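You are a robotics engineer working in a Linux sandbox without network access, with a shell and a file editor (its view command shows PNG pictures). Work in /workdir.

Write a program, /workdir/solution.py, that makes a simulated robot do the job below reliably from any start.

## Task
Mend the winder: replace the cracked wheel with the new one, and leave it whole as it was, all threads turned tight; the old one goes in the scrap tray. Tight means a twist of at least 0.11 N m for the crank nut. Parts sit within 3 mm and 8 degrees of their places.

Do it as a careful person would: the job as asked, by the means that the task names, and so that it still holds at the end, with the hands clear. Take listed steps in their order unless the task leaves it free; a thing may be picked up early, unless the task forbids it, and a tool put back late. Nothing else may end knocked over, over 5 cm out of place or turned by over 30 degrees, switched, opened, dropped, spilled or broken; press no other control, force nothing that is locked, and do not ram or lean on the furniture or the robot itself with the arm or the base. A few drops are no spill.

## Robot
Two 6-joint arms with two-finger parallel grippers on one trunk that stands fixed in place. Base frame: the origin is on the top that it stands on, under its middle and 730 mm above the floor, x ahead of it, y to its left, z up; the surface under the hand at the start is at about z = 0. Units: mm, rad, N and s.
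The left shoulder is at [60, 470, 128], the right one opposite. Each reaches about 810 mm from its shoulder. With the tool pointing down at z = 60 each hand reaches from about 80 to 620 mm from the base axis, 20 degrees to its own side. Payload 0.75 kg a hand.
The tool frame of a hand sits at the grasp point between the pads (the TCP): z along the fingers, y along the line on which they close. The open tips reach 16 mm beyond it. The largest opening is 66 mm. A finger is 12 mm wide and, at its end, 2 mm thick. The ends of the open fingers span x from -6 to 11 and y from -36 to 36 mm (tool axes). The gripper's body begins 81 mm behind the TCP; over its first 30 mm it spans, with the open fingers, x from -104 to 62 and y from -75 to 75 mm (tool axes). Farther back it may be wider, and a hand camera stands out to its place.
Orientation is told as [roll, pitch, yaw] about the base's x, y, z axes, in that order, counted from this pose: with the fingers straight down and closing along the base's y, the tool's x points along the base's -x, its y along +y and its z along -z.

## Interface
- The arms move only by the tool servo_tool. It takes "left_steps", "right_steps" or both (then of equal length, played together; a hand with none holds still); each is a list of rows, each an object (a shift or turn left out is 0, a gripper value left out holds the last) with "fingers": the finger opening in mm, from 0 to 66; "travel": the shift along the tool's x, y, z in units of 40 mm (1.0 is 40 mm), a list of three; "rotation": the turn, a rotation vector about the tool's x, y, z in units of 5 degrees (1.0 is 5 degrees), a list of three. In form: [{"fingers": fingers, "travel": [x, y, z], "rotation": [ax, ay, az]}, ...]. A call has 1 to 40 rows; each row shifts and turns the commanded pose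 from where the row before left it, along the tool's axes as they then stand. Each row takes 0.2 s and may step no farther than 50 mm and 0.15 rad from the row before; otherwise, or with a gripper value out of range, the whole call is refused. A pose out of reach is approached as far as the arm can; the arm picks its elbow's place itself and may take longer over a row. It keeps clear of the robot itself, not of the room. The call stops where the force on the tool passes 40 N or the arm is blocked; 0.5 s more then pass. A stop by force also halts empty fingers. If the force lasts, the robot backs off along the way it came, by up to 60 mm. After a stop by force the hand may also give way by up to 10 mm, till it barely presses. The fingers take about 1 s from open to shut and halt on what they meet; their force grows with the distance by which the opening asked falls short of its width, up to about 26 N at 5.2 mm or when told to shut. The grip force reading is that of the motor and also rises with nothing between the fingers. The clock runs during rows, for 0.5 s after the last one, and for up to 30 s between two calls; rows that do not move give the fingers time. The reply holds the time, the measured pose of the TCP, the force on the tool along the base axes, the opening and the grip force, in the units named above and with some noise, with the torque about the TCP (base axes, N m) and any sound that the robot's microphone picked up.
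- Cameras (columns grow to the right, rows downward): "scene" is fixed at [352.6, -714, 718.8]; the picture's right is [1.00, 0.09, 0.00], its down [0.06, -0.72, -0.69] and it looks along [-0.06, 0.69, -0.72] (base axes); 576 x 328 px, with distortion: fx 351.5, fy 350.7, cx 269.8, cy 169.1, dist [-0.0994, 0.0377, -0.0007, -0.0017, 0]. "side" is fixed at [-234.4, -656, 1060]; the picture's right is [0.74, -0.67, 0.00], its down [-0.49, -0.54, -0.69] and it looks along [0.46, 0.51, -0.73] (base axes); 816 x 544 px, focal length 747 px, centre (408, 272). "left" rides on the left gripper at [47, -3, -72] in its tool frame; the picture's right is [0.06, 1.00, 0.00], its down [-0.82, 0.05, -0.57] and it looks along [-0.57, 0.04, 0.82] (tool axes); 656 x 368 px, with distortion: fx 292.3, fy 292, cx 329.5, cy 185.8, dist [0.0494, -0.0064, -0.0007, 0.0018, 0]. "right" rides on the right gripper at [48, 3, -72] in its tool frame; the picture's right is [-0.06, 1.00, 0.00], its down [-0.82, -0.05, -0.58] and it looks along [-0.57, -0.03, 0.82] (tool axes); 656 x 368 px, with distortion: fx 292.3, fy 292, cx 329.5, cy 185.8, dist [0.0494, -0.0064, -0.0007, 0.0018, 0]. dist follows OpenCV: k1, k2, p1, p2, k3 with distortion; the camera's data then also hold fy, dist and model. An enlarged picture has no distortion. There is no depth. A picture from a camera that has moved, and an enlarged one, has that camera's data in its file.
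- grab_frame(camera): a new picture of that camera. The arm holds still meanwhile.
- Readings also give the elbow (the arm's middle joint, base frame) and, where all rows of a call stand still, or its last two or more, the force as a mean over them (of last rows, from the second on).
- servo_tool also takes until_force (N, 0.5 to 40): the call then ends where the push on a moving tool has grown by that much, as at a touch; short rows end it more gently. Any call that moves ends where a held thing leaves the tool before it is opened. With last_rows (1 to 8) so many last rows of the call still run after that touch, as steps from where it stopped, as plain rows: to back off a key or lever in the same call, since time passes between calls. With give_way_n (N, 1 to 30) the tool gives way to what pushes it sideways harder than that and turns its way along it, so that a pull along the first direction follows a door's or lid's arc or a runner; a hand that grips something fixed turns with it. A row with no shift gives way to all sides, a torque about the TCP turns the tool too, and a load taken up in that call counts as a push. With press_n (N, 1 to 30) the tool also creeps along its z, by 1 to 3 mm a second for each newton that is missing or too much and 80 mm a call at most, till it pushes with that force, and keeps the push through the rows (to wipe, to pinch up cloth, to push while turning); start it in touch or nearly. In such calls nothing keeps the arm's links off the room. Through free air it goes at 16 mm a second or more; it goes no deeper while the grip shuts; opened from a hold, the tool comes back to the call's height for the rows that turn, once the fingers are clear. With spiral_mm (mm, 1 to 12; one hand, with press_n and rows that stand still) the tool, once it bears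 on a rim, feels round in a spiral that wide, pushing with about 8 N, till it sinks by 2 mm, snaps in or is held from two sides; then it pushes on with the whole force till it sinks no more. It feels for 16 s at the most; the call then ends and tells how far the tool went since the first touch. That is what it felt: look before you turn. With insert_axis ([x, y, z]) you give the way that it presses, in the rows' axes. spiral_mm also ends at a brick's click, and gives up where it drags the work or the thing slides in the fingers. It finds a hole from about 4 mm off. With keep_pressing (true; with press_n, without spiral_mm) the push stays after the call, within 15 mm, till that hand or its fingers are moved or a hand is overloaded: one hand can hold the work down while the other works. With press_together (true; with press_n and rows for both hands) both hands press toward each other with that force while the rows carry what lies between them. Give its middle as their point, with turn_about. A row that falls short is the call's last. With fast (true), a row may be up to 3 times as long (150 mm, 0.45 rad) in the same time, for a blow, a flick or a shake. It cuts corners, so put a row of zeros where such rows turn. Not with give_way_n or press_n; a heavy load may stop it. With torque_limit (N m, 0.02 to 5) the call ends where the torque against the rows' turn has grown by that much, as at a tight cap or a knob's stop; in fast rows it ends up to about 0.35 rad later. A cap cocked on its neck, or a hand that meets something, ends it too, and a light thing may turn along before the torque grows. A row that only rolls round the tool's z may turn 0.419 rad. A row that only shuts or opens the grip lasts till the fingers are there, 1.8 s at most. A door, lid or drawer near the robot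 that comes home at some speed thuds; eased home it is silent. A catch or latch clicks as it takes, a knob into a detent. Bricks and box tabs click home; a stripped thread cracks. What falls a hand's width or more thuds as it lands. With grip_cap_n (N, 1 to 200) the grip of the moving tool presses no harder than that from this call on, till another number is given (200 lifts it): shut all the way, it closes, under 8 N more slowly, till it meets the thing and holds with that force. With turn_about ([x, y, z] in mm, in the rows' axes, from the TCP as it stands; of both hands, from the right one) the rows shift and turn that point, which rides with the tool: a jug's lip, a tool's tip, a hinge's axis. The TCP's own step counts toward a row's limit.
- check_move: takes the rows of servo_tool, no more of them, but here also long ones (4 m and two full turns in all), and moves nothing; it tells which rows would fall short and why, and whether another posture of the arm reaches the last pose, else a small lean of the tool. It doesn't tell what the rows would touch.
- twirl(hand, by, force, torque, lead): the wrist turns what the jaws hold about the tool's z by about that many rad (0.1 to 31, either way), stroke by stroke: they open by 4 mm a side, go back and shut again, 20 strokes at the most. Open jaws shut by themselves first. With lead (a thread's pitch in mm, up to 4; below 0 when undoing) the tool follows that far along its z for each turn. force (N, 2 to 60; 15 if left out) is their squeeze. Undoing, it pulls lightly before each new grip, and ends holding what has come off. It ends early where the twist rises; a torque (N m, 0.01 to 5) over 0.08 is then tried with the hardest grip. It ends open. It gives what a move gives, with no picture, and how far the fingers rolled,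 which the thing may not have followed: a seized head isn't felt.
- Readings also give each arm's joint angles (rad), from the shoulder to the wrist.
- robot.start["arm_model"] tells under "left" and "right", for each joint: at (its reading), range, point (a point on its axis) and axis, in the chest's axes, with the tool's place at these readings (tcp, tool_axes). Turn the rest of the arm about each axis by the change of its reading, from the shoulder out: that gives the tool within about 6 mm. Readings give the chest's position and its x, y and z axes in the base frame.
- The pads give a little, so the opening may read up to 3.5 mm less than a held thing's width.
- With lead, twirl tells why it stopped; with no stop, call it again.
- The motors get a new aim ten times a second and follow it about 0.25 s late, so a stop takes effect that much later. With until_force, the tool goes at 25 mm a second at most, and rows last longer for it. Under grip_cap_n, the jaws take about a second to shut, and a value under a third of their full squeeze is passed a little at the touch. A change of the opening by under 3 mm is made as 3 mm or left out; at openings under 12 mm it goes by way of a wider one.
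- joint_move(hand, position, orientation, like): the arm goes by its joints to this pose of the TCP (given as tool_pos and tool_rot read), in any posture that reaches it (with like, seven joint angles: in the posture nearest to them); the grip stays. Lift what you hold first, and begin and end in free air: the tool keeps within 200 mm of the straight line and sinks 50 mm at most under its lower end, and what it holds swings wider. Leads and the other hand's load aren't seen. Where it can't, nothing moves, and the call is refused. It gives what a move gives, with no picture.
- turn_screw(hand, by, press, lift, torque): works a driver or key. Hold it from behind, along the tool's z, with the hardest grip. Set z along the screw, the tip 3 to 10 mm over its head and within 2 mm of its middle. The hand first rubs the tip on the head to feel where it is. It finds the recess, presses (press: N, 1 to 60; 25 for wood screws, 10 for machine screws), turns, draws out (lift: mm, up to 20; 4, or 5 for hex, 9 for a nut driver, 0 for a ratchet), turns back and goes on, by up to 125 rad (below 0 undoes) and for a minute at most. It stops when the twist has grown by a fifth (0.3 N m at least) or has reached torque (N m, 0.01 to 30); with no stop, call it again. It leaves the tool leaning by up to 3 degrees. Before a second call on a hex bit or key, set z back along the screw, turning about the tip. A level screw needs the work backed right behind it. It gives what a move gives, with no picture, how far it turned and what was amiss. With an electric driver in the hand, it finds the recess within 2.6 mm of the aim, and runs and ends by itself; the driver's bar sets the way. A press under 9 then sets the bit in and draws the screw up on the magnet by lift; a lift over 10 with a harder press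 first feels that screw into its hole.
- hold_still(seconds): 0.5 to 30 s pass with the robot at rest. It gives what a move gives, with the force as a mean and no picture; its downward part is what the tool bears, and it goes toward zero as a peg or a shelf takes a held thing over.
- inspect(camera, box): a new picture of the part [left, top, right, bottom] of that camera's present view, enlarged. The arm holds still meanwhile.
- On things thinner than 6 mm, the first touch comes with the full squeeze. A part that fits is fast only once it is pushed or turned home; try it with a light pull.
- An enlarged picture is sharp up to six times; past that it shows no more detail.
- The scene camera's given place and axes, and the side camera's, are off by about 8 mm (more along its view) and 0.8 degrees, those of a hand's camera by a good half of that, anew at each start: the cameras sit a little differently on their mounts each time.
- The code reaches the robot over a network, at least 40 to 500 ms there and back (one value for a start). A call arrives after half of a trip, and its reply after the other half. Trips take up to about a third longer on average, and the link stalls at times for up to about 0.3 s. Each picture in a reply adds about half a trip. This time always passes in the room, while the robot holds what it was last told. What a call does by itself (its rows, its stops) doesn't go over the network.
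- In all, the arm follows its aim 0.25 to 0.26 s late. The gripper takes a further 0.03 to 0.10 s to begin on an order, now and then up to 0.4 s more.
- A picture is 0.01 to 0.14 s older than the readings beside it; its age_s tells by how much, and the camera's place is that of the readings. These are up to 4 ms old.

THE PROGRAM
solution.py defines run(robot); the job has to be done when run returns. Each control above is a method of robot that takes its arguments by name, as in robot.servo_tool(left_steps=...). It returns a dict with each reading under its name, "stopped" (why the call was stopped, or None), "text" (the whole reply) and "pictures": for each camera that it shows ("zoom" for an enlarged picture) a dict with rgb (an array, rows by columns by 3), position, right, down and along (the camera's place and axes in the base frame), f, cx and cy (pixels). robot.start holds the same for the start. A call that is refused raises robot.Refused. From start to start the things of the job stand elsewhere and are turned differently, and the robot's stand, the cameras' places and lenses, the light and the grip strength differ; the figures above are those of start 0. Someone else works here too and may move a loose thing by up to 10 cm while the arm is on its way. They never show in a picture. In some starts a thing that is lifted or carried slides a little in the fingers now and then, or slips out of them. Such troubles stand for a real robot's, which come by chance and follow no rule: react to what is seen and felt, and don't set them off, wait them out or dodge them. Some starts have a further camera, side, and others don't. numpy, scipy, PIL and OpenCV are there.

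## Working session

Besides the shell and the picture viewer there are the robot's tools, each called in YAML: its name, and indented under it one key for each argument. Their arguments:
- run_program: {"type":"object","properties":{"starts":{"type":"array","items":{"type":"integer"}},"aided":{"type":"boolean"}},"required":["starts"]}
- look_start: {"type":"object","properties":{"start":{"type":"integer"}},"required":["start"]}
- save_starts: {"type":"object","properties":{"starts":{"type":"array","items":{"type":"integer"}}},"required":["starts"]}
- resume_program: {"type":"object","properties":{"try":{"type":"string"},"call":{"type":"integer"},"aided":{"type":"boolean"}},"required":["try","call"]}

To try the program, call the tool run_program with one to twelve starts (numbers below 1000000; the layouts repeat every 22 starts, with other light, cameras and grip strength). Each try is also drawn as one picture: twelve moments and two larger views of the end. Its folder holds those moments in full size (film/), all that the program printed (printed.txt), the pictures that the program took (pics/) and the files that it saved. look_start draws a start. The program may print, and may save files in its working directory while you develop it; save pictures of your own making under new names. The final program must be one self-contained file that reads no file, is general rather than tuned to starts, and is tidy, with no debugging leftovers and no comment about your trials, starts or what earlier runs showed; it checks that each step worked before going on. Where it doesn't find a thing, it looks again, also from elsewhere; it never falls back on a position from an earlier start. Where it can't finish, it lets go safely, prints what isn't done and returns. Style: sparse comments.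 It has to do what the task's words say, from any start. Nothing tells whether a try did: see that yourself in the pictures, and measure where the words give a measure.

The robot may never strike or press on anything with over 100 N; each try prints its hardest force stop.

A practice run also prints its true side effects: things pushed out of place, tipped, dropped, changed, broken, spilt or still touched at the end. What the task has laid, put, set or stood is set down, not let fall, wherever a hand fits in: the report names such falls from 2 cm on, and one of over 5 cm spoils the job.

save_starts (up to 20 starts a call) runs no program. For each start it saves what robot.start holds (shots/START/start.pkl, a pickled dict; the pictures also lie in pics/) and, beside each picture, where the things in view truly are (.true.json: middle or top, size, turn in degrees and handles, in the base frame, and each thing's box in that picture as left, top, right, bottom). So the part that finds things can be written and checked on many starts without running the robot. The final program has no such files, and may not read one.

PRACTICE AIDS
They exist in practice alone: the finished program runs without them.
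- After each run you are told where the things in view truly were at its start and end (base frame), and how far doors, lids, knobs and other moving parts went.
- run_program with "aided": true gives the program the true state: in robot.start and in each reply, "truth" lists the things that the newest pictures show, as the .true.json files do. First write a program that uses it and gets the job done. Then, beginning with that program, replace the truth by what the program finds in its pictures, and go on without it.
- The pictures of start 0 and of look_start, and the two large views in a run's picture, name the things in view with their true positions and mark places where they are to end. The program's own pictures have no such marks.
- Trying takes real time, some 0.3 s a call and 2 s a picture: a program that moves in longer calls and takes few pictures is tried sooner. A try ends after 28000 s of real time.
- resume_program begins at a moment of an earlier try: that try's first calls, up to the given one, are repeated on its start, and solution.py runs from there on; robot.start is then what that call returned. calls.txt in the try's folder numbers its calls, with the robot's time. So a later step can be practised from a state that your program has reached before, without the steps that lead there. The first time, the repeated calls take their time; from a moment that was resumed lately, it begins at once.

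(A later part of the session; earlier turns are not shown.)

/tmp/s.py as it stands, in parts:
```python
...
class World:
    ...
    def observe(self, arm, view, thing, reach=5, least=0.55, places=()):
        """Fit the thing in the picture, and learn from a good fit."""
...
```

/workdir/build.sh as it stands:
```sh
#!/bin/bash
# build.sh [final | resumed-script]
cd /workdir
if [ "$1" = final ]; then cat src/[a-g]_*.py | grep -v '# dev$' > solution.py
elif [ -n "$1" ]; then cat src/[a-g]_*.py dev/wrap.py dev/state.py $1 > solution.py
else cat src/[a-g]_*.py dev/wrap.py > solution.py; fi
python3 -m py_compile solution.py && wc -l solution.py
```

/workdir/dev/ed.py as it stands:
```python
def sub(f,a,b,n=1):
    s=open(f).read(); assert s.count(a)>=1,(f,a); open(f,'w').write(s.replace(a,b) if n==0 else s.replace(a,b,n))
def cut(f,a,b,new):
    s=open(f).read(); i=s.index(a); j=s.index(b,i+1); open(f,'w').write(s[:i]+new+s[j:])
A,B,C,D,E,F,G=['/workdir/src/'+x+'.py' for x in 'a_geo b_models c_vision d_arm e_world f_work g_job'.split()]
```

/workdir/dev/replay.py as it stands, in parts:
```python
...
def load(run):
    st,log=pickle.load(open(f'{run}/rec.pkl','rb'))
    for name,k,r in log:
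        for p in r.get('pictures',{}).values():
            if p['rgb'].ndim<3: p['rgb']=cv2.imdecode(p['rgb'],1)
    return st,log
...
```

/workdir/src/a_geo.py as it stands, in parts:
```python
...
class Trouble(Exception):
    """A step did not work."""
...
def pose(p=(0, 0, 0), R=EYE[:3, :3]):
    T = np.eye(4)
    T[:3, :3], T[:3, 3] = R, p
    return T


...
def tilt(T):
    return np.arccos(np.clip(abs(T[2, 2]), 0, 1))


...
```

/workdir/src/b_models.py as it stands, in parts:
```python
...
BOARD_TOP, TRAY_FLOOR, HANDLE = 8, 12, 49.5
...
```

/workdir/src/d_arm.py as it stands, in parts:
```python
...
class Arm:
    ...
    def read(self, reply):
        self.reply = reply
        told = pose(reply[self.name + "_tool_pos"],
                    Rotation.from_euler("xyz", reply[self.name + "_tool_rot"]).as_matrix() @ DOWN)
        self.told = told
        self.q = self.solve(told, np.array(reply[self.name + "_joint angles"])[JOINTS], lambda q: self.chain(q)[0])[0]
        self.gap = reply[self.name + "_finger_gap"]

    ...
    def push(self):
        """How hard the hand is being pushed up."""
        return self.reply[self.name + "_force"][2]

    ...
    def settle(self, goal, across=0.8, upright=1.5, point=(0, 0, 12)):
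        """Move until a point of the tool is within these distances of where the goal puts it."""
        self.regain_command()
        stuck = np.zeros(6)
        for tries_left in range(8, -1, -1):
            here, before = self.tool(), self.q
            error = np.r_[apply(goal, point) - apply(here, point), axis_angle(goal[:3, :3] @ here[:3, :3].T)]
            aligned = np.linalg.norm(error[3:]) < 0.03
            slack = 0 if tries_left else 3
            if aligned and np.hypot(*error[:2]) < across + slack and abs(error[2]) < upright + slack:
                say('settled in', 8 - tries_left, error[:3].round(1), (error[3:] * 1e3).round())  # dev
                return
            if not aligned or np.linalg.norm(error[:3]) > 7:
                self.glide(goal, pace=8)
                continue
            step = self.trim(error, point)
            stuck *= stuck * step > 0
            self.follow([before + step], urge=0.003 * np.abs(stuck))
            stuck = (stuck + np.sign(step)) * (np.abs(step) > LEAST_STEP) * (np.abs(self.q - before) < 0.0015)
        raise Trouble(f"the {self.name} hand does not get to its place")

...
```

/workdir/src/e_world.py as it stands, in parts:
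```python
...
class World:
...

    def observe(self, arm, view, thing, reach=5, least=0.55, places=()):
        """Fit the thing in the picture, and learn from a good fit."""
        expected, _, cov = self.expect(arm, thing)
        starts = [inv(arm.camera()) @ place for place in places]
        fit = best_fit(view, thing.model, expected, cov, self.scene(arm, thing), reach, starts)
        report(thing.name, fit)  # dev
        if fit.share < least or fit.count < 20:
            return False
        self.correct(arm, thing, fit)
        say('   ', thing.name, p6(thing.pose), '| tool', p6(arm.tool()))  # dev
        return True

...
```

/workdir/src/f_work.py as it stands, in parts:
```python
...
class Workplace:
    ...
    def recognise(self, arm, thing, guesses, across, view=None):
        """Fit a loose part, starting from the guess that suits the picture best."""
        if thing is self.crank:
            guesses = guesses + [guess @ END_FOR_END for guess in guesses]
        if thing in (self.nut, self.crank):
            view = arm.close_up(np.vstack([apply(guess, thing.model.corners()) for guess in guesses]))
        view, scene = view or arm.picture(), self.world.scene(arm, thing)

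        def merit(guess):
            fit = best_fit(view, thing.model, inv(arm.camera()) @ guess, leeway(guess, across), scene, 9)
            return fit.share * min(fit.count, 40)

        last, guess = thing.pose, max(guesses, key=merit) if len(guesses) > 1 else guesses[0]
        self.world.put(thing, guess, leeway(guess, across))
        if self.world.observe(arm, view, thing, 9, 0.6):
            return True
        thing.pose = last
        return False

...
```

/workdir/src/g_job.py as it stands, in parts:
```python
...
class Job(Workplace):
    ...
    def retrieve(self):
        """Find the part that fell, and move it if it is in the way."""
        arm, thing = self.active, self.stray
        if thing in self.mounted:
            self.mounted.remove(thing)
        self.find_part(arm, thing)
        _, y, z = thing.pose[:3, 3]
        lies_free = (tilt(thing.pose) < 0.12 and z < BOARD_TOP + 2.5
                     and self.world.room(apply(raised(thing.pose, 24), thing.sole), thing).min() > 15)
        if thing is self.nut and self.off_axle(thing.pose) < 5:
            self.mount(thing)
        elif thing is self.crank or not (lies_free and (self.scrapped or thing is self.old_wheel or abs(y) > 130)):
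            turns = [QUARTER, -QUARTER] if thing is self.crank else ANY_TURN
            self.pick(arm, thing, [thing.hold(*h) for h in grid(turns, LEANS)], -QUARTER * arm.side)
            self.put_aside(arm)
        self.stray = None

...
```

```bash
cd /workdir && for r in runs/03[0-4]*; do grep -A1 "see crank:" $r/printed.txt | grep -B1 "    crank \[" | grep -v "^--" | paste - - | sed -E 's/ d \[.*\]\t/ /' | awk -v r=$r '{print r, $0}' | cut -c1-170; done | awk '$7<75 || $9<0.8'
```

```text
runs/030_start44 [299 469s] see crank: n 62 share 0.87 [299 469s]     crank [371.5 -14.6  58. ] yaw 3.6 tip [0.  0.1] | tool [359.  -10.4 181.4] yaw 0.3 tip [-5.  -8.1]
runs/031_start44 [307 480s] see crank: n 72 share 0.88 [307 480s]     crank [374.1 -13.6  57.7] yaw 2.6 tip [-0.1  0.2] | tool [358.6 -11.5 180.8] yaw 0.4 tip [-5.  -7.7]
runs/032_start105 [298 491s] see crank: n 62 share 0.94 [298 491s]     crank [324.6 -15.1  57.3] yaw 2.7 tip [0.  0.2] | tool [304.  -12.1 178.7] yaw 0.8 tip [-0.5 -0.6]
runs/032_start111 [95 167s] see crank: n 52 share 0.64 [95 167s]     crank [169.  289.3   7.8] yaw 160.3 tip [-13.9  -0.2] | tool [132.5 328.3 177.6] yaw -90.0 tip [-0.4 
runs/032_start111 [98 172s] see crank: n 71 share 0.53 [98 172s]     crank [168.1 288.6   8.3] yaw 160.0 tip [-13.4   0.3] | tool [163.1 277.9  75.5] yaw -109.8 tip [-14.
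runs/032_start111 [176 293s] see crank: n 79 share 0.66 [176 293s]     crank [127.2 269.7   0.1] yaw 160.3 tip [0. 0.] | tool [121.  257.9  72.2] yaw -110.1 tip [-0.2  1.
runs/032_start111 [233 389s] see crank: n 79 share 0.66 [233 389s]     crank [128.  308.4  -0. ] yaw -26.1 tip [-0. -0.] | tool [128.6 317.8  69.5] yaw 63.7 tip [-0.1  0.
runs/032_start111 [283 471s] see crank: n 78 share 0.66 [283 471s]     crank [126.1 309.1  -0.1] yaw -26.2 tip [ 0. -0.] | tool [128.7 314.4  64.8] yaw 63.5 tip [-0.1  0.
runs/032_start111 [343 566s] see crank: n 79 share 0.66 [343 566s]     crank [125.6 313.2  -0. ] yaw -25.6 tip [-0. -0.] | tool [128.2 318.2  66.5] yaw 64.5 tip [-0.4  1.
runs/032_start112 [289 542s] see crank: n 65 share 0.89 [289 542s]     crank [380.1  88.4  58. ] yaw 1.1 tip [ 0.1 -0. ] | tool [359.1  87.5 181.3] yaw -0.2 tip [0.1 0.3]
runs/032_start114 [302 504s] see crank: n 68 share 0.88 [302 504s]     crank [361.2 133.8  57. ] yaw 0.0 tip [0.  0.3] | tool [342.1 133.5 180.4] yaw -1.2 tip [-0.  -0.1]
runs/034_start116 [175 280s] see crank: n 24 share 0.73 [175 280s]     crank [365.5  21.5  25. ] yaw -179.8 tip [-0.   0.1] | tool [258.1 189.  175.1] yaw -90.0 tip [ 0.1
runs/034_start116 [202 327s] see crank: n 29 share 0.76 [202 327s]     crank [279.8  38.4  25. ] yaw -179.7 tip [-0.1 -0.1] | tool [394.1  57.2 177.3] yaw -89.9 tip [-2. 
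runs/034_start116 [205 332s] see crank: n 33 share 0.63 [205 332s]     crank [277.9  38.4  25.1] yaw -179.7 tip [-0.8 -0.1] | tool [280.4  32.1  96.9] yaw -89.8 tip [-0.5
runs/034_start117 [165 267s] see crank: n 22 share 0.81 [165 267s]     crank [360.8  17.9  24.9] yaw 179.6 tip [ 0.  -0.1] | tool [208.5  38.8 176.3] yaw -90.4 tip [ 0.1 
runs/034_start117 [168 279s] see crank: n 27 share 0.64 [168 279s]     crank [363.5 -25.1  25. ] yaw -0.8 tip [ 0.3 -0.1] | tool [358.8  12.8  90.9] yaw 88.9 tip [0.2 8.3
runs/034_start117 [201 320s] see crank: n 20 share 0.61 [201 320s]     crank [359.   17.5  24.9] yaw 179.1 tip [ 0.  -0.2] | tool [205.8  33.7 177.6] yaw -90.3 tip [-0.2 
runs/034_start117 [208 341s] see crank: n 21 share 0.91 [208 341s]     crank [271.7  31.   24.8] yaw -0.9 tip [-0.1  0.1] | tool [359.   52.9 175.4] yaw -89.6 tip [0.1 0.
runs/034_start117 [241 382s] see crank: n 20 share 0.83 [241 382s]     crank [360.6  15.4  24.9] yaw 179.4 tip [ 0.  -0.2] | tool [208.7  35.3 174.5] yaw -90.3 tip [-0.  
runs/034_start117 [248 403s] see crank: n 21 share 0.91 [248 403s]     crank [271.5  28.5  24.8] yaw -0.9 tip [-0.   0.1] | tool [359.3  50.6 175.5] yaw -89.9 tip [-0.   
runs/034_start117 [278 438s] see crank: n 20 share 0.67 [278 438s]     crank [361.2  15.1  24.9] yaw 179.8 tip [ 0.  -0.1] | tool [210.4  33.4 174.9] yaw -90.2 tip [ 0.2 
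runs/034_start117 [285 458s] see crank: n 21 share 0.84 [285 458s]     crank [270.6  27.   24.8] yaw -1.0 tip [-0.   0.2] | tool [360.4  50.1 173.2] yaw -89.7 tip [0.1 0.
runs/034_start117 [323 504s] see crank: n 28 share 0.67 [323 504s]     crank [269.7  42.7  24.8] yaw 178.9 tip [ 0.4 -0.2] | tool [363.3  37.8 176.7] yaw -89.7 tip [-2.  
runs/034_start117 [326 510s] see crank: n 32 share 0.60 [326 510s]     crank [269.2  41.2  25. ] yaw 179.5 tip [ 0.7 -0.9] | tool [267.6  38.6  93. ] yaw -91.3 tip [ 0.7 
runs/034_start118 [91 182s] see crank: n 73 share 0.88 [91 182s]     crank [183.3 239.6   0. ] yaw -14.2 tip [-0. -0.] | tool [171.3 324.7 179. ] yaw -89.7 tip [-0.7  0.9
runs/034_start118 [475 832s] see crank: n 61 share 0.84 [475 832s]     crank [327.1  35.8  57.5] yaw 1.9 tip [0.1 0.1] | tool [307.9  35.1 181.4] yaw 0.2 tip [0.1 0.1]
runs/034_start119 [123 264s] see crank: n 53 share 0.75 [123 264s]     crank [337.4 131.8  41.9] yaw 5.4 tip [-7.1 31. ] | tool [274.4 300.1 177.4] yaw -89.7 tip [-0.1  0
runs/034_start119 [135 287s] see crank: n 47 share 0.67 [135 287s]     crank [332.2 137.3  39.9] yaw 0.4 tip [-6.6 23.1] | tool [338.7 256.5 172.8] yaw -90.0 tip [ 0.2 -0
runs/034_start119 [138 294s] see crank: n 47 share 0.69 [138 294s]     crank [333.5 138.5  42.2] yaw 6.0 tip [-8.6 25.9] | tool [330.4 150.4 101.9] yaw -89.9 tip [-6.4 22
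runs/034_start119 [321 664s] see crank: n 90 share 0.76 [321 664s]     crank [218.9 229.   -0.4] yaw -15.2 tip [-0.  0.] | tool [218.8 236.9  71.2] yaw 74.9 tip [-0.2  0.
runs/034_start119 [335 694s] see crank: n 46 share 0.71 [335 694s]     crank [265.2 191.    8.1] yaw -11.2 tip [-0. -0.] | tool [320.8 185.7 176.1] yaw -89.9 tip [-0.2  0
runs/034_start119 [354 734s] see crank: n 91 share 0.76 [354 734s]     crank [216.5 229.8  -0.4] yaw -15.0 tip [-0.  0.] | tool [218.5 239.6  68.3] yaw 74.5 tip [-0.3  0.
runs/034_start119 [369 764s] see crank: n 57 share 0.80 [369 764s]     crank [213.7 199.5  -0.5] yaw -14.3 tip [-0. -0.] | tool [270.2 222.1 178.8] yaw -89.8 tip [-0.2  0
runs/034_start119 [372 770s] see crank: n 72 share 0.89 [372 770s]     crank [213.8 198.3  -0.5] yaw -14.3 tip [-0. -0.] | tool [214.9 205.3  67.7] yaw -104.8 tip [-0.3  
runs/034_start119 [402 832s] see crank: n 88 share 0.76 [402 832s]     crank [215.  211.7  -0.2] yaw -14.7 tip [-0. -0.] | tool [235.8 249.5 178.4] yaw -89.9 tip [-0.3  0
runs/034_start119 [452 920s] see crank: n 89 share 0.75 [452 920s]     crank [372.5  86.2  58.5] yaw -0.4 tip [-1.8  2.7] | tool [372.6  94.8 121.5] yaw 90.4 tip [ 1.6 -0
```

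View /workdir/runs/034_start117/film.png

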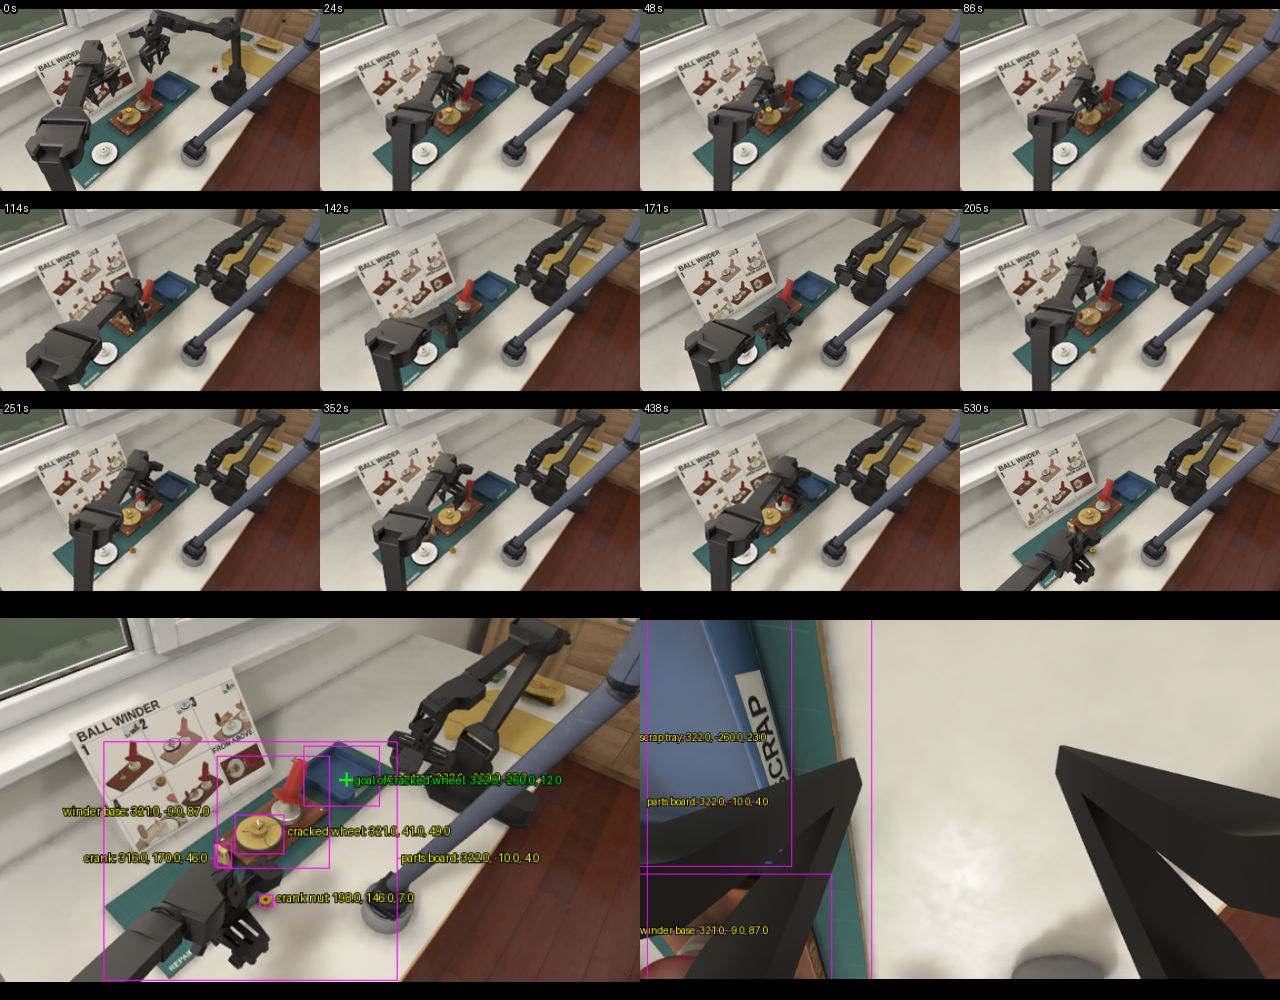

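```bash
cd /workdir && cat > dev/t30.py <<'EOF'
import pickle,sys,numpy as np
first,log=pickle.load(open(sys.argv[1]+'/rec.pkl','rb'))
out=[]
for i,(name,k,r) in enumerate(log):
    if name!='servo_tool' or 'refused' in r: continue
    a='left' if 'left_steps' in k else 'right'
    f=r[a+'_force']; out.append((i+1,f[2],np.hypot(f[0],f[1])))
out=np.array(out)
print(sys.argv[1],'fz pct',np.percentile(out[:,1],[0,1,10,50,90,99,100]).round(1),'fxy',np.percentile(out[:,2],[50,90,99,100]).round(1), [(int(n),z) for n,z,_ in out if z>11])
EOF
for r in runs/032_start1* runs/034_start11*; do timeout 100 python3 dev/t30.py $r; done
```

```text
runs/032_start105 fz pct [-7.6 -2.6 -1.6  0.1  1.4  7.   9. ] fxy [1.7 4.4 6.3 7.3] []
runs/032_start111 fz pct [-3.  -2.8 -1.8  0.2 11.7 15.7 20.5] fxy [1.6 4.9 5.9 6.5] [(69, np.float64(12.4)), (111, np.float64(13.7)), (189, np.float64(13.2)), (190, np.float64(12.8)), (193, np.float64(12.8)), (194, np.float64(14.2)), (195, np.float64(16.6)), (196, np.float64(15.6)), (201, np.float64(12.0)), (244, np.float64(13.6)), (245, np.float64(11.1)), (246, np.float64(11.5)), (249, np.float64(11.9)), (250, np.float64(16.9)), (251, np.float64(11.7)), (252, np.float64(12.0)), (297, np.float64(12.7)), (298, np.float64(11.7)), (299, np.float64(12.3)), (300, np.float64(11.3)), (302, np.float64(14.0)), (303, np.float64(13.8)), (304, np.float64(14.1)), (305, np.float64(14.1)), (310, np.float64(20.5)), (357, np.float64(12.8)), (358, np.float64(11.7)), (359, np.float64(11.7)), (360, np.float64(12.8)), (362, np.float64(12.2)), (363, np.float64(12.6)), (364, np.float64(12.1)), (365, np.float64(13.7))]
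runs/032_start112 fz pct [-11.6  -2.7  -1.4   0.    1.5   9.8  10.4] fxy [1.4 3.4 5.2 5.6] []
runs/032_start114 fz pct [-13.8  -3.   -1.4   0.    1.5   6.2  12.3] fxy [1.  2.8 4.6 5.4] [(125, np.float64(12.3))]
runs/034_start116 fz pct [-3.1 -2.7 -1.8  0.1  7.6 25.4 27.5] fxy [ 2.2  5.8 13.3 14.7] [(214, np.float64(26.4)), (215, np.float64(24.6)), (216, np.float64(22.8)), (217, np.float64(22.1)), (218, np.float64(22.4)), (219, np.float64(24.0)), (220, np.float64(21.9)), (221, np.float64(20.4)), (222, np.float64(27.5))]
runs/034_start117 fz pct [-2.8 -2.6 -1.7  0.1  1.5 13.4 14.2] fxy [ 1.6  4.7  8.1 10.2] [(327, np.float64(12.1)), (328, np.float64(13.2)), (329, np.float64(12.2)), (331, np.float64(12.2)), (332, np.float64(12.5)), (333, np.float64(13.9)), (334, np.float64(14.2))]
runs/034_start118 fz pct [-7.1 -3.1 -1.8 -0.1  1.4  8.7 16.3] fxy [1.3 3.4 5.5 6.5] [(102, np.float64(13.0)), (301, np.float64(16.3))]
runs/034_start119 fz pct [-3.2 -2.9 -1.8 -0.1  1.4  6.5 11. ] fxy [1.2 3.5 5.3 5.7] []
```

```bash
cd /workdir && python3 - <<'EOF'
exec(open('/workdir/dev/ed.py').read())
sub(D,'''                return
            if not aligned or np.linalg.norm(error[:3]) > 7:''','''                return
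            if error[2] < -3 and self.push() > 10 and tries_left < 8:
                raise Trouble(f"the {self.name} hand meets something")
            if not aligned or np.linalg.norm(error[:3]) > 7:''')
sub(E,'''    def observe(self, arm, view, thing, reach=5, least=0.55, places=()):''','''    def observe(self, arm, view, thing, reach=5, least=0.55, places=(), fewest=20):''')
sub(E,'''        if fit.share < least or fit.count < 20:
            return False
        self.correct''','''        if fit.share < least or fit.count < fewest:
            return False
        self.correct''')
sub(F,'''        if self.world.observe(arm, view, thing, 9, 0.6):''','''        if self.world.observe(arm, view, thing, 9, 0.6, fewest=40):''')
sub(F,'''            return fit.share * min(fit.count, 40)''','''            return fit.share * min(fit.count, 50)''')
sub(G,'''        elif thing is self.crank or not (lies_free and (self.scrapped or thing is self.old_wheel or abs(y) > 130)):''','''        elif not (lies_free and (thing is self.old_wheel or thing is self.new_wheel and abs(y) > 130)):''')
EOF
./build.sh && grep -n "lies_free" -A6 src/g_job.py | head -30
```

```text
1824 solution.py
415:        lies_free = (tilt(thing.pose) < 0.12 and z < BOARD_TOP + 2.5
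416-                     and self.world.room(apply(raised(thing.pose, 24), thing.sole), thing).min() > 15)
417-        if thing is self.nut and self.off_axle(thing.pose) < 5:
418-            self.mount(thing)
419:        elif not (lies_free and (thing is self.old_wheel or thing is self.new_wheel and abs(y) > 130)):
420-            turns = [QUARTER, -QUARTER] if thing is self.crank else ANY_TURN
421-            self.pick(arm, thing, [thing.hold(*h) for h in grid(turns, LEANS)], -QUARTER * arm.side)
422-            self.put_aside(arm)
423-        self.stray = None
424-
425-    def work(self):
```

```bash
cd /workdir && python3 - <<'EOF'
exec(open('/workdir/dev/ed.py').read())
sub(G,'''        _, y, z = thing.pose[:3, 3]
        lies_free = (tilt(thing.pose) < 0.12 and z < BOARD_TOP + 2.5''','''        lies_free = (tilt(thing.pose) < 0.12 and thing.pose[2, 3] < BOARD_TOP + 2.5''')
sub(G,'''not (lies_free and (thing is self.old_wheel or thing is self.new_wheel and abs(y) > 130)):''','''thing in (self.nut, self.crank) or not lies_free:''')
EOF
./build.sh
```

```text
1823 solution.py
```

run_program:
  starts: [120,121,122,123,124,125,126,127,128,129,130,131]

```text
start 120: the program ran to its end; ended at 607 s after 380 calls; force stops 0; side effects: none; picture: runs/035_start120/film.png
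truly, at the start (base frame, mm): new wheel middle [298.0, 229.0, 27.0], turned -103.0 degrees; crank middle [322.0, 62.0, 84.0], turned 90.0 degrees; crank nut middle [322.0, 40.0, 76.0], turned -90.0 degrees; cracked wheel middle [322.0, 40.0, 49.0], turned -90.0 degrees; scrap tray top [322.0, -260.0, 12.0], turned -90.0 degrees; winder base middle [322.0, -10.0, 87.0], turned -90.0 degrees; parts board middle [322.0, -10.0, 4.0], turned -90.0 degrees; scrap tray middle [322.0, -260.0, 23.0], turned -90.0 degrees; winder leaflet middle [571.0, 33.0, 133.0], turned -94.0 degrees
truly, at the end (base frame, mm): new wheel middle [298.0, 229.0, 27.0], turned -103.0 degrees; crank middle [322.0, 71.0, 84.0], turned 91.0 degrees; crank nut middle [171.0, 149.0, 7.0], turned 11.0 degrees; cracked wheel middle [322.0, 40.0, 49.0], turned -89.0 degrees; scrap tray top [322.0, -260.0, 12.0], turned -90.0 degrees; scrap tray middle [322.0, -260.0, 23.0], turned -90.0 degrees; winder base middle [322.0, -10.0, 87.0], turned -90.0 degrees; parts board middle [322.0, -10.0, 4.0], turned -90.0 degrees
[351 561s] candidates [[1.19, 375.0, 52.5, 1.57], [1.11, 347.5, 52.5, -1.57], [0.95, 380.0, 12.5, 0.0]]
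[352 561s] see crank: n 18 share 0.32 d [ 8.   1.2 -1.6] [-0.9 -1.1  3.5] sd [2.  7.5 5.3] [3.4 3.4 1.3]
[353 561s] see crank: n 17 share 0.14 d [ 0.1 -3.7  5.5] [ 0.7 -1.6  1.8] sd [0.5 3.  3.6] [1.8 2.4 1.9]
[354 561s] see crank: n 18 share 0.26 d [ 0.7  8.  -3.9] [0.6 0.4 3. ] sd [4.  1.7 5.1] [2.1 3.2 1.4]
[356 568s] candidates [[0.8, 270.0, 35.0, -1.57], [0.79, 312.5, 35.0, 1.57], [0.74, 370.0, -90.0, 0.0]]
[357 568s] see crank: n 31 share 0.34 d [-6.5 -2.3  3.7] [ 2.4 -0.4  2.5] sd [0.3 0.9 1. ] [0.9 1.2 0.4]
[358 568s] see crank: n 29 share 0.29 d [-4.4 -0.5 -2. ] [-1.2 -0.6 -0.1] sd [0.3 1.3 1.7] [0.8 0.8 0.3]
[359 568s] see crank: n 32 share 0.35 d [-1.7  1.  -2.9] [0.1 0.2 0. ] sd [0.9 4.8 6.1] [3.5 3.5 0.5]
[361 577s] candidates [[0.88, 342.5, -17.5, -2.62], [0.75, 310.0, 42.5, -2.62], [0.73, 327.5, 12.5, -2.62]]
[362 577s] see crank: n 18 share 0.35 d [ 7.2  3.  -3. ] [ 0.2 -0.3  1.3] sd [0.6 5.6 6. ] [3.7 1.2 0.6]
[363 577s] see crank: n 16 share 0.22 d [ 4.7 -5.1  5.3] [ 0.  -0.3  2.6] sd [0.8 3.1 4.4] [3.5 1.5 0.7]
[364 577s] see crank: n 15 share 0.29 d [ 7.3  2.7 -2.7] [0.2 0.3 1.3] sd [0.6 5.6 6. ] [3.7 1.1 0.6]
[366 585s] candidates [[0.75, 297.5, 95.0, -1.57], [0.74, 370.0, 95.0, 1.57], [0.72, 322.5, 95.0, -1.57]]
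[367 585s] see crank: n 39 share 0.44 d [-4.6 -9.6  4.8] [-0.3  0.5 -0.5] sd [0.6 0.3 2.4] [3.3 3.6 0.3]
[368 585s] see crank: n 46 share 0.42 d [-6.8  4.   6.5] [0.2 0.4 0.2] sd [1.7 0.3 2.6] [1.  2.7 0.5]
[369 585s] see crank: n 38 share 0.38 d [-4.  -3.7  2.8] [-0.1 -0.  -0.3] sd [0.6 0.6 3.2] [3.3 3.5 0.3]
[371 594s] candidates [[0.37, 167.5, 147.5, -3.14], [0.34, 190.0, 157.5, 2.09], [0.34, 165.0, 170.0, -2.97]]
[372 594s] see crank: n 12 share 0.14 d [-3.7 -4.1 -3.1] [-0.4 -0.1  1.6] sd [0.9 3.9 4.4] [0.7 1.  2.2]
[373 594s] see crank: n 17 share 0.14 d [3.8 6.  0.9] [ 0.3 -0.3  2.3] sd [1.4 1.3 2. ] [0.6 0.7 1.3]
[374 594s] see crank: n 13 share 0.10 d [-8.5  3.2  2. ] [0.4 0.5 1.8] sd [1.4 3.3 3.9] [0.7 1.  2.4]
[376 600s] candidates [[0.14, 370.0, 130.0, -3.14], [0.13, 282.5, 130.0, 2.79], [0.11, 345.0, 130.0, -2.62]]
Could not get back the part that fell at this go: the crank was not found.
Not done: get back the part that fell; take the cracked wheel off; put the cracked wheel in the tray; fit the new wheel; fit the crank; start the nut on its thread; tighten the nut; set the crank as it stood.
[380 606s] cpu 255

start 121: the program ran to its end; ended at 520 s after 270 calls; force stops 0; side effects: none; picture: runs/035_start121/film.png
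truly, at the start (base frame, mm): new wheel middle [328.0, 247.0, 27.0], turned 178.0 degrees; crank middle [322.0, 62.0, 84.0], turned 90.0 degrees; crank nut middle [322.0, 40.0, 76.0], turned -90.0 degrees; cracked wheel middle [322.0, 40.0, 49.0], turned -90.0 degrees; scrap tray top [322.0, -260.0, 12.0], turned -90.0 degrees; winder base middle [322.0, -10.0, 87.0], turned -90.0 degrees; scrap tray middle [322.0, -260.0, 23.0], turned -90.0 degrees; parts board middle [322.0, -10.0, 4.0], turned -90.0 degrees; winder leaflet middle [576.0, -42.0, 133.0], turned -86.0 degrees
truly, at the end (base frame, mm): new wheel middle [322.0, 41.0, 49.0], turned -180.0 degrees; crank middle [321.0, 63.0, 84.0], turned 90.0 degrees; crank nut middle [322.0, 41.0, 76.0], turned -177.0 degrees; cracked wheel middle [325.0, -255.0, 31.0], turned -88.0 degrees; scrap tray top [322.0, -260.0, 12.0], turned -90.0 degrees; scrap tray middle [322.0, -260.0, 23.0], turned -90.0 degrees; winder base middle [322.0, -9.0, 87.0], turned -90.0 degrees; thread reel middle [227.0, -590.0, 21.0], turned -90.0 degrees; parts board middle [322.0, -10.0, 4.0], turned -90.0 degrees
214 434s] settled in 1 [-0.9 -0.4 -0.7] [ 4. -2. -3.]
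[214 434s] grip [ 1.   0.4 20.7] yaw 84.9 tip [0.2 0.2]
[218 444s] see nut: n 93 share 0.97 d [0.2 0.1 0. ] [ 0. -0. -0.] sd [0.  0.1 0.1] [0.1 0.1 0.8]
[218 444s]     nut [318.9  30.8  70.1] yaw -1.0 tip [-0.1  0. ] | tool [319.5  30.4  91. ] yaw 82.0 tip [0.  0.5]
[221 448s] settled in 3 [-0.2 -0.7  0.2] [-1. -4. -2.]
[221 448s] grip [ 0.3  0.7 19.8] yaw 84.9 tip [ 0.3 -0. ]
[224 455s] twist -1.87 -0.012 23.3
[225 456s] twist -1.94 0.03 23.3
[226 458s] twist -2.16 -0.018 23.3
[227 459s] twist -2.38 -0.002 23.3
[228 460s] twist -2.6 -0.013 23.3
[230 464s] see nut: n 92 share 0.96 d [0.1 0.  0. ] [-0. -0. -0.] sd [0.  0.1 0.1] [0.1 0.1 0.8]
[230 464s]     nut [319.   30.9  69.4] yaw -1.0 tip [-0.1  0. ] | tool [318.9  31.4  88.9] yaw 82.2 tip [0.4 0.1]
[230 464s] settled in 0 [ 0.2 -0.6  0.5] [ 1. -7. 26.]
[230 464s] grip [-0.1  0.6 19.5] yaw 83.3 tip [0.5 0.1]
[232 468s] twist 2.42 -0.005 25.0
[233 470s] twist 2.35 0.003 24.8
[234 471s] twist 2.14 -0.003 24.8
[235 472s] twist 1.92 -0.001 24.8
[236 473s] twist 1.69 0.001 24.8
[237 475s] twist 1.48 -0.02 24.8
[238 476s] twist 1.25 0.019 24.8
[239 477s] twist 1.04 -0.035 24.8
[240 478s] twist 0.81 0.022 24.8
[241 480s] twist 0.6 -0.006 24.8
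[242 481s] twist 0.37 -0.022 24.8
[243 482s] twist 0.15 -0.01 24.8
[244 483s] twist -0.07 0.002 24.8
[245 484s] twist -0.28 0.126 24.8
[246 486s] twist -0.36 0.041 24.6
[247 487s] twist -0.43 -0.103 24.1
[248 488s] twist -0.5 -0.051 23.5
[249 490s] twist -0.56 0.015 23.3
[250 491s] twist -0.63 0.117 23.1
[251 492s] twist -0.7 0.125 23.1
[254 495s] twist -0.77 0.176 23.1
[257 499s] twist -0.84 0.149 23.1
[260 502s] twist -0.91 0.229 23.1
[260 502s] friction [0.06 0.06 0.05 0.05 0.05 0.06]
[262 504s] see nut: n 85 share 0.89 d [-0.2  0.1 -0.2] [ 0.1  0.  -0. ] sd [0.1 0.1 0.2] [0.2 0.2 0.8]
[262 504s]     nut [319.   30.7  68.8] yaw -1.0 tip [-0.1  0. ] | tool [319.6  32.3  88.8] yaw -61.7 tip [0.4 0. ]
[263 507s] ===== set the crank as it stood
[266 512s] see winder: n 189 share 0.96 d [-0.   0.6  0.2] [ 0.  -0.1 -0.1] sd [0.1 0.1 0.2] [0.1 0.1 0.1]
[266 512s]     winder [318.7  30.9   0. ] yaw -1.0 tip [ 0. -0.] | tool [301.7  30.8 177.8] yaw -1.1 tip [ 0.4 -0.2]
[267 512s] see crank: n 68 share 0.88 d [ 0.7  0.1 -1.1] [-0.2  0.   1.3] sd [0.2 0.1 0.5] [0.5 0.6 0.3]
[267 512s]     crank [318.8  30.9  57. ] yaw 0.2 tip [0.  0.2] | tool [301.2  30.7 177.9] yaw -1.2 tip [ 0.4 -0.2]
The winder is mended.
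[270 520s] cpu 15

start 122: the program ran to its end; ended at 1623 s after 1247 calls; force stops 0; side effects: none; picture: runs/035_start122/film.png
truly, at the start (base frame, mm): new wheel middle [376.0, 267.0, 27.0], turned 132.0 degrees; crank middle [372.0, 112.0, 84.0], turned 90.0 degrees; crank nut middle [372.0, 90.0, 76.0], turned -90.0 degrees; cracked wheel middle [372.0, 90.0, 49.0], turned -90.0 degrees; scrap tray top [372.0, -210.0, 12.0], turned -90.0 degrees; winder base middle [372.0, 40.0, 87.0], turned -90.0 degrees; scrap tray middle [372.0, -210.0, 23.0], turned -90.0 degrees; parts board middle [372.0, 40.0, 4.0], turned -90.0 degrees; winder leaflet middle [618.0, 52.0, 133.0], turned -89.0 degrees
truly, at the end (base frame, mm): new wheel middle [371.0, 89.0, 49.0], turned 179.0 degrees; crank middle [372.0, 110.0, 84.0], turned 88.0 degrees; crank nut middle [371.0, 89.0, 75.0], turned -123.0 degrees; cracked wheel middle [369.0, -212.0, 31.0], turned -47.0 degrees; scrap tray top [372.0, -210.0, 12.0], turned -90.0 degrees; scrap tray middle [372.0, -210.0, 23.0], turned -90.0 degrees; parts board middle [372.0, 40.0, 4.0], turned -90.0 degrees; winder base middle [372.0, 39.0, 87.0], turned -89.0 degrees
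555s] twist 2.32 -0.046 25.1
[1191 1556s] twist 2.11 -0.063 25.1
[1192 1557s] twist 1.89 -0.018 25.1
[1193 1558s] twist 1.67 -0.025 25.1
[1194 1559s] twist 1.45 0.001 25.1
[1195 1560s] twist 1.22 -0.031 25.1
[1196 1561s] twist 1.01 -0.047 25.1
[1197 1562s] twist 0.78 -0.03 25.1
[1198 1563s] twist 0.57 -0.035 25.1
[1199 1564s] twist 0.35 -0.025 25.1
[1200 1565s] twist 0.13 -0.038 25.1
[1201 1566s] twist -0.1 -0.05 25.1
[1202 1567s] twist -0.31 -0.035 25.1
[1203 1568s] twist -0.54 -0.047 25.1
[1204 1569s] twist -0.75 -0.01 25.1
[1205 1570s] twist -0.98 0.002 25.1
[1206 1571s] twist -1.19 -0.024 25.1
[1207 1572s] twist -1.41 -0.015 25.1
[1208 1573s] twist -1.63 -0.0 25.1
[1209 1574s] twist -1.85 -0.043 25.1
[1210 1575s] twist -2.07 0.001 25.1
[1211 1576s] twist -2.29 -0.032 25.1
[1212 1578s] twist -2.52 -0.006 25.1
[1214 1581s] see nut: n 67 share 0.70 d [0.8 0.1 0.6] [-0.  0.  0.] sd [0.1 0.1 0.2] [0.1 0.1 1. ]
[1214 1581s]     nut [376.6  97.   65.1] yaw 1.1 tip [ 0. -0.] | tool [375.6  96.7  86.2] yaw 94.1 tip [-0.  0.]
[1214 1581s] settled in 0 [ 1.   0.3 -1.1] [ 1.  0. -9.]
[1214 1581s] grip [-1.1 -0.3 21.1] yaw 93.0 tip [-0.   0.1]
[1216 1584s] twist 2.41 -0.047 23.2
[1217 1585s] twist 2.35 -0.028 23.2
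[1218 1586s] twist 2.13 -0.022 23.2
[1219 1587s] twist 1.9 -0.053 23.2
[1220 1588s] twist 1.68 -0.031 23.2
[1221 1589s] twist 1.47 -0.052 23.2
[1222 1590s] twist 1.24 -0.032 23.2
[1223 1591s] twist 1.02 -0.024 23.2
[1224 1592s] twist 0.8 -0.012 23.2
[1225 1594s] twist 0.59 -0.039 23.2
[1226 1594s] twist 0.36 -0.049 23.2
[1227 1596s] twist 0.15 -0.004 23.2
[1228 1597s] twist -0.08 -0.016 23.2
[1229 1598s] twist -0.3 -0.04 23.2
[1230 1599s] twist -0.52 -0.005 23.2
[1231 1600s] twist -0.74 -0.043 23.2
[1232 1601s] twist -0.96 -0.023 23.2
[1233 1602s] twist -1.18 -0.02 23.2
[1234 1603s] twist -1.4 -0.039 23.2
[1235 1604s] twist -1.62 -0.018 23.2
[1236 1605s] twist -1.84 0.004 23.2
[1237 1606s] twist -2.06 -0.036 23.2
[1238 1607s] twist -2.28 -0.042 23.2
[1239 1608s] twist -2.5 -0.023 23.2
Could not tighten the nut at this go: the nut does not get tight.
[1244 1617s] candidates [[1.71, 376.23, 97.53, 0.02], [1.39, 378.73, -9.97, -3.12], [1.31, 376.23, 27.53, 0.02]]
[1244 1617s] see winder: n 341 share 0.97 d [-0.5 -0.7 -0.2] [-0.   0.1 -0. ] sd [0.1 0.2 0.3] [0.1 0.1 0.1]
[1244 1617s]     winder [376.2  96.9   0. ] yaw 1.1 tip [0. 0.] | tool [377.  131.3 221.2] yaw -90.8 tip [-0.1  0.2]
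Not done: tighten the nut; set the crank as it stood.
[1247 1623s] cpu 47

start 123: the program ran to its end; ended at 624 s after 319 calls; force stops 0; side effects: none; picture: runs/035_start123/film.png
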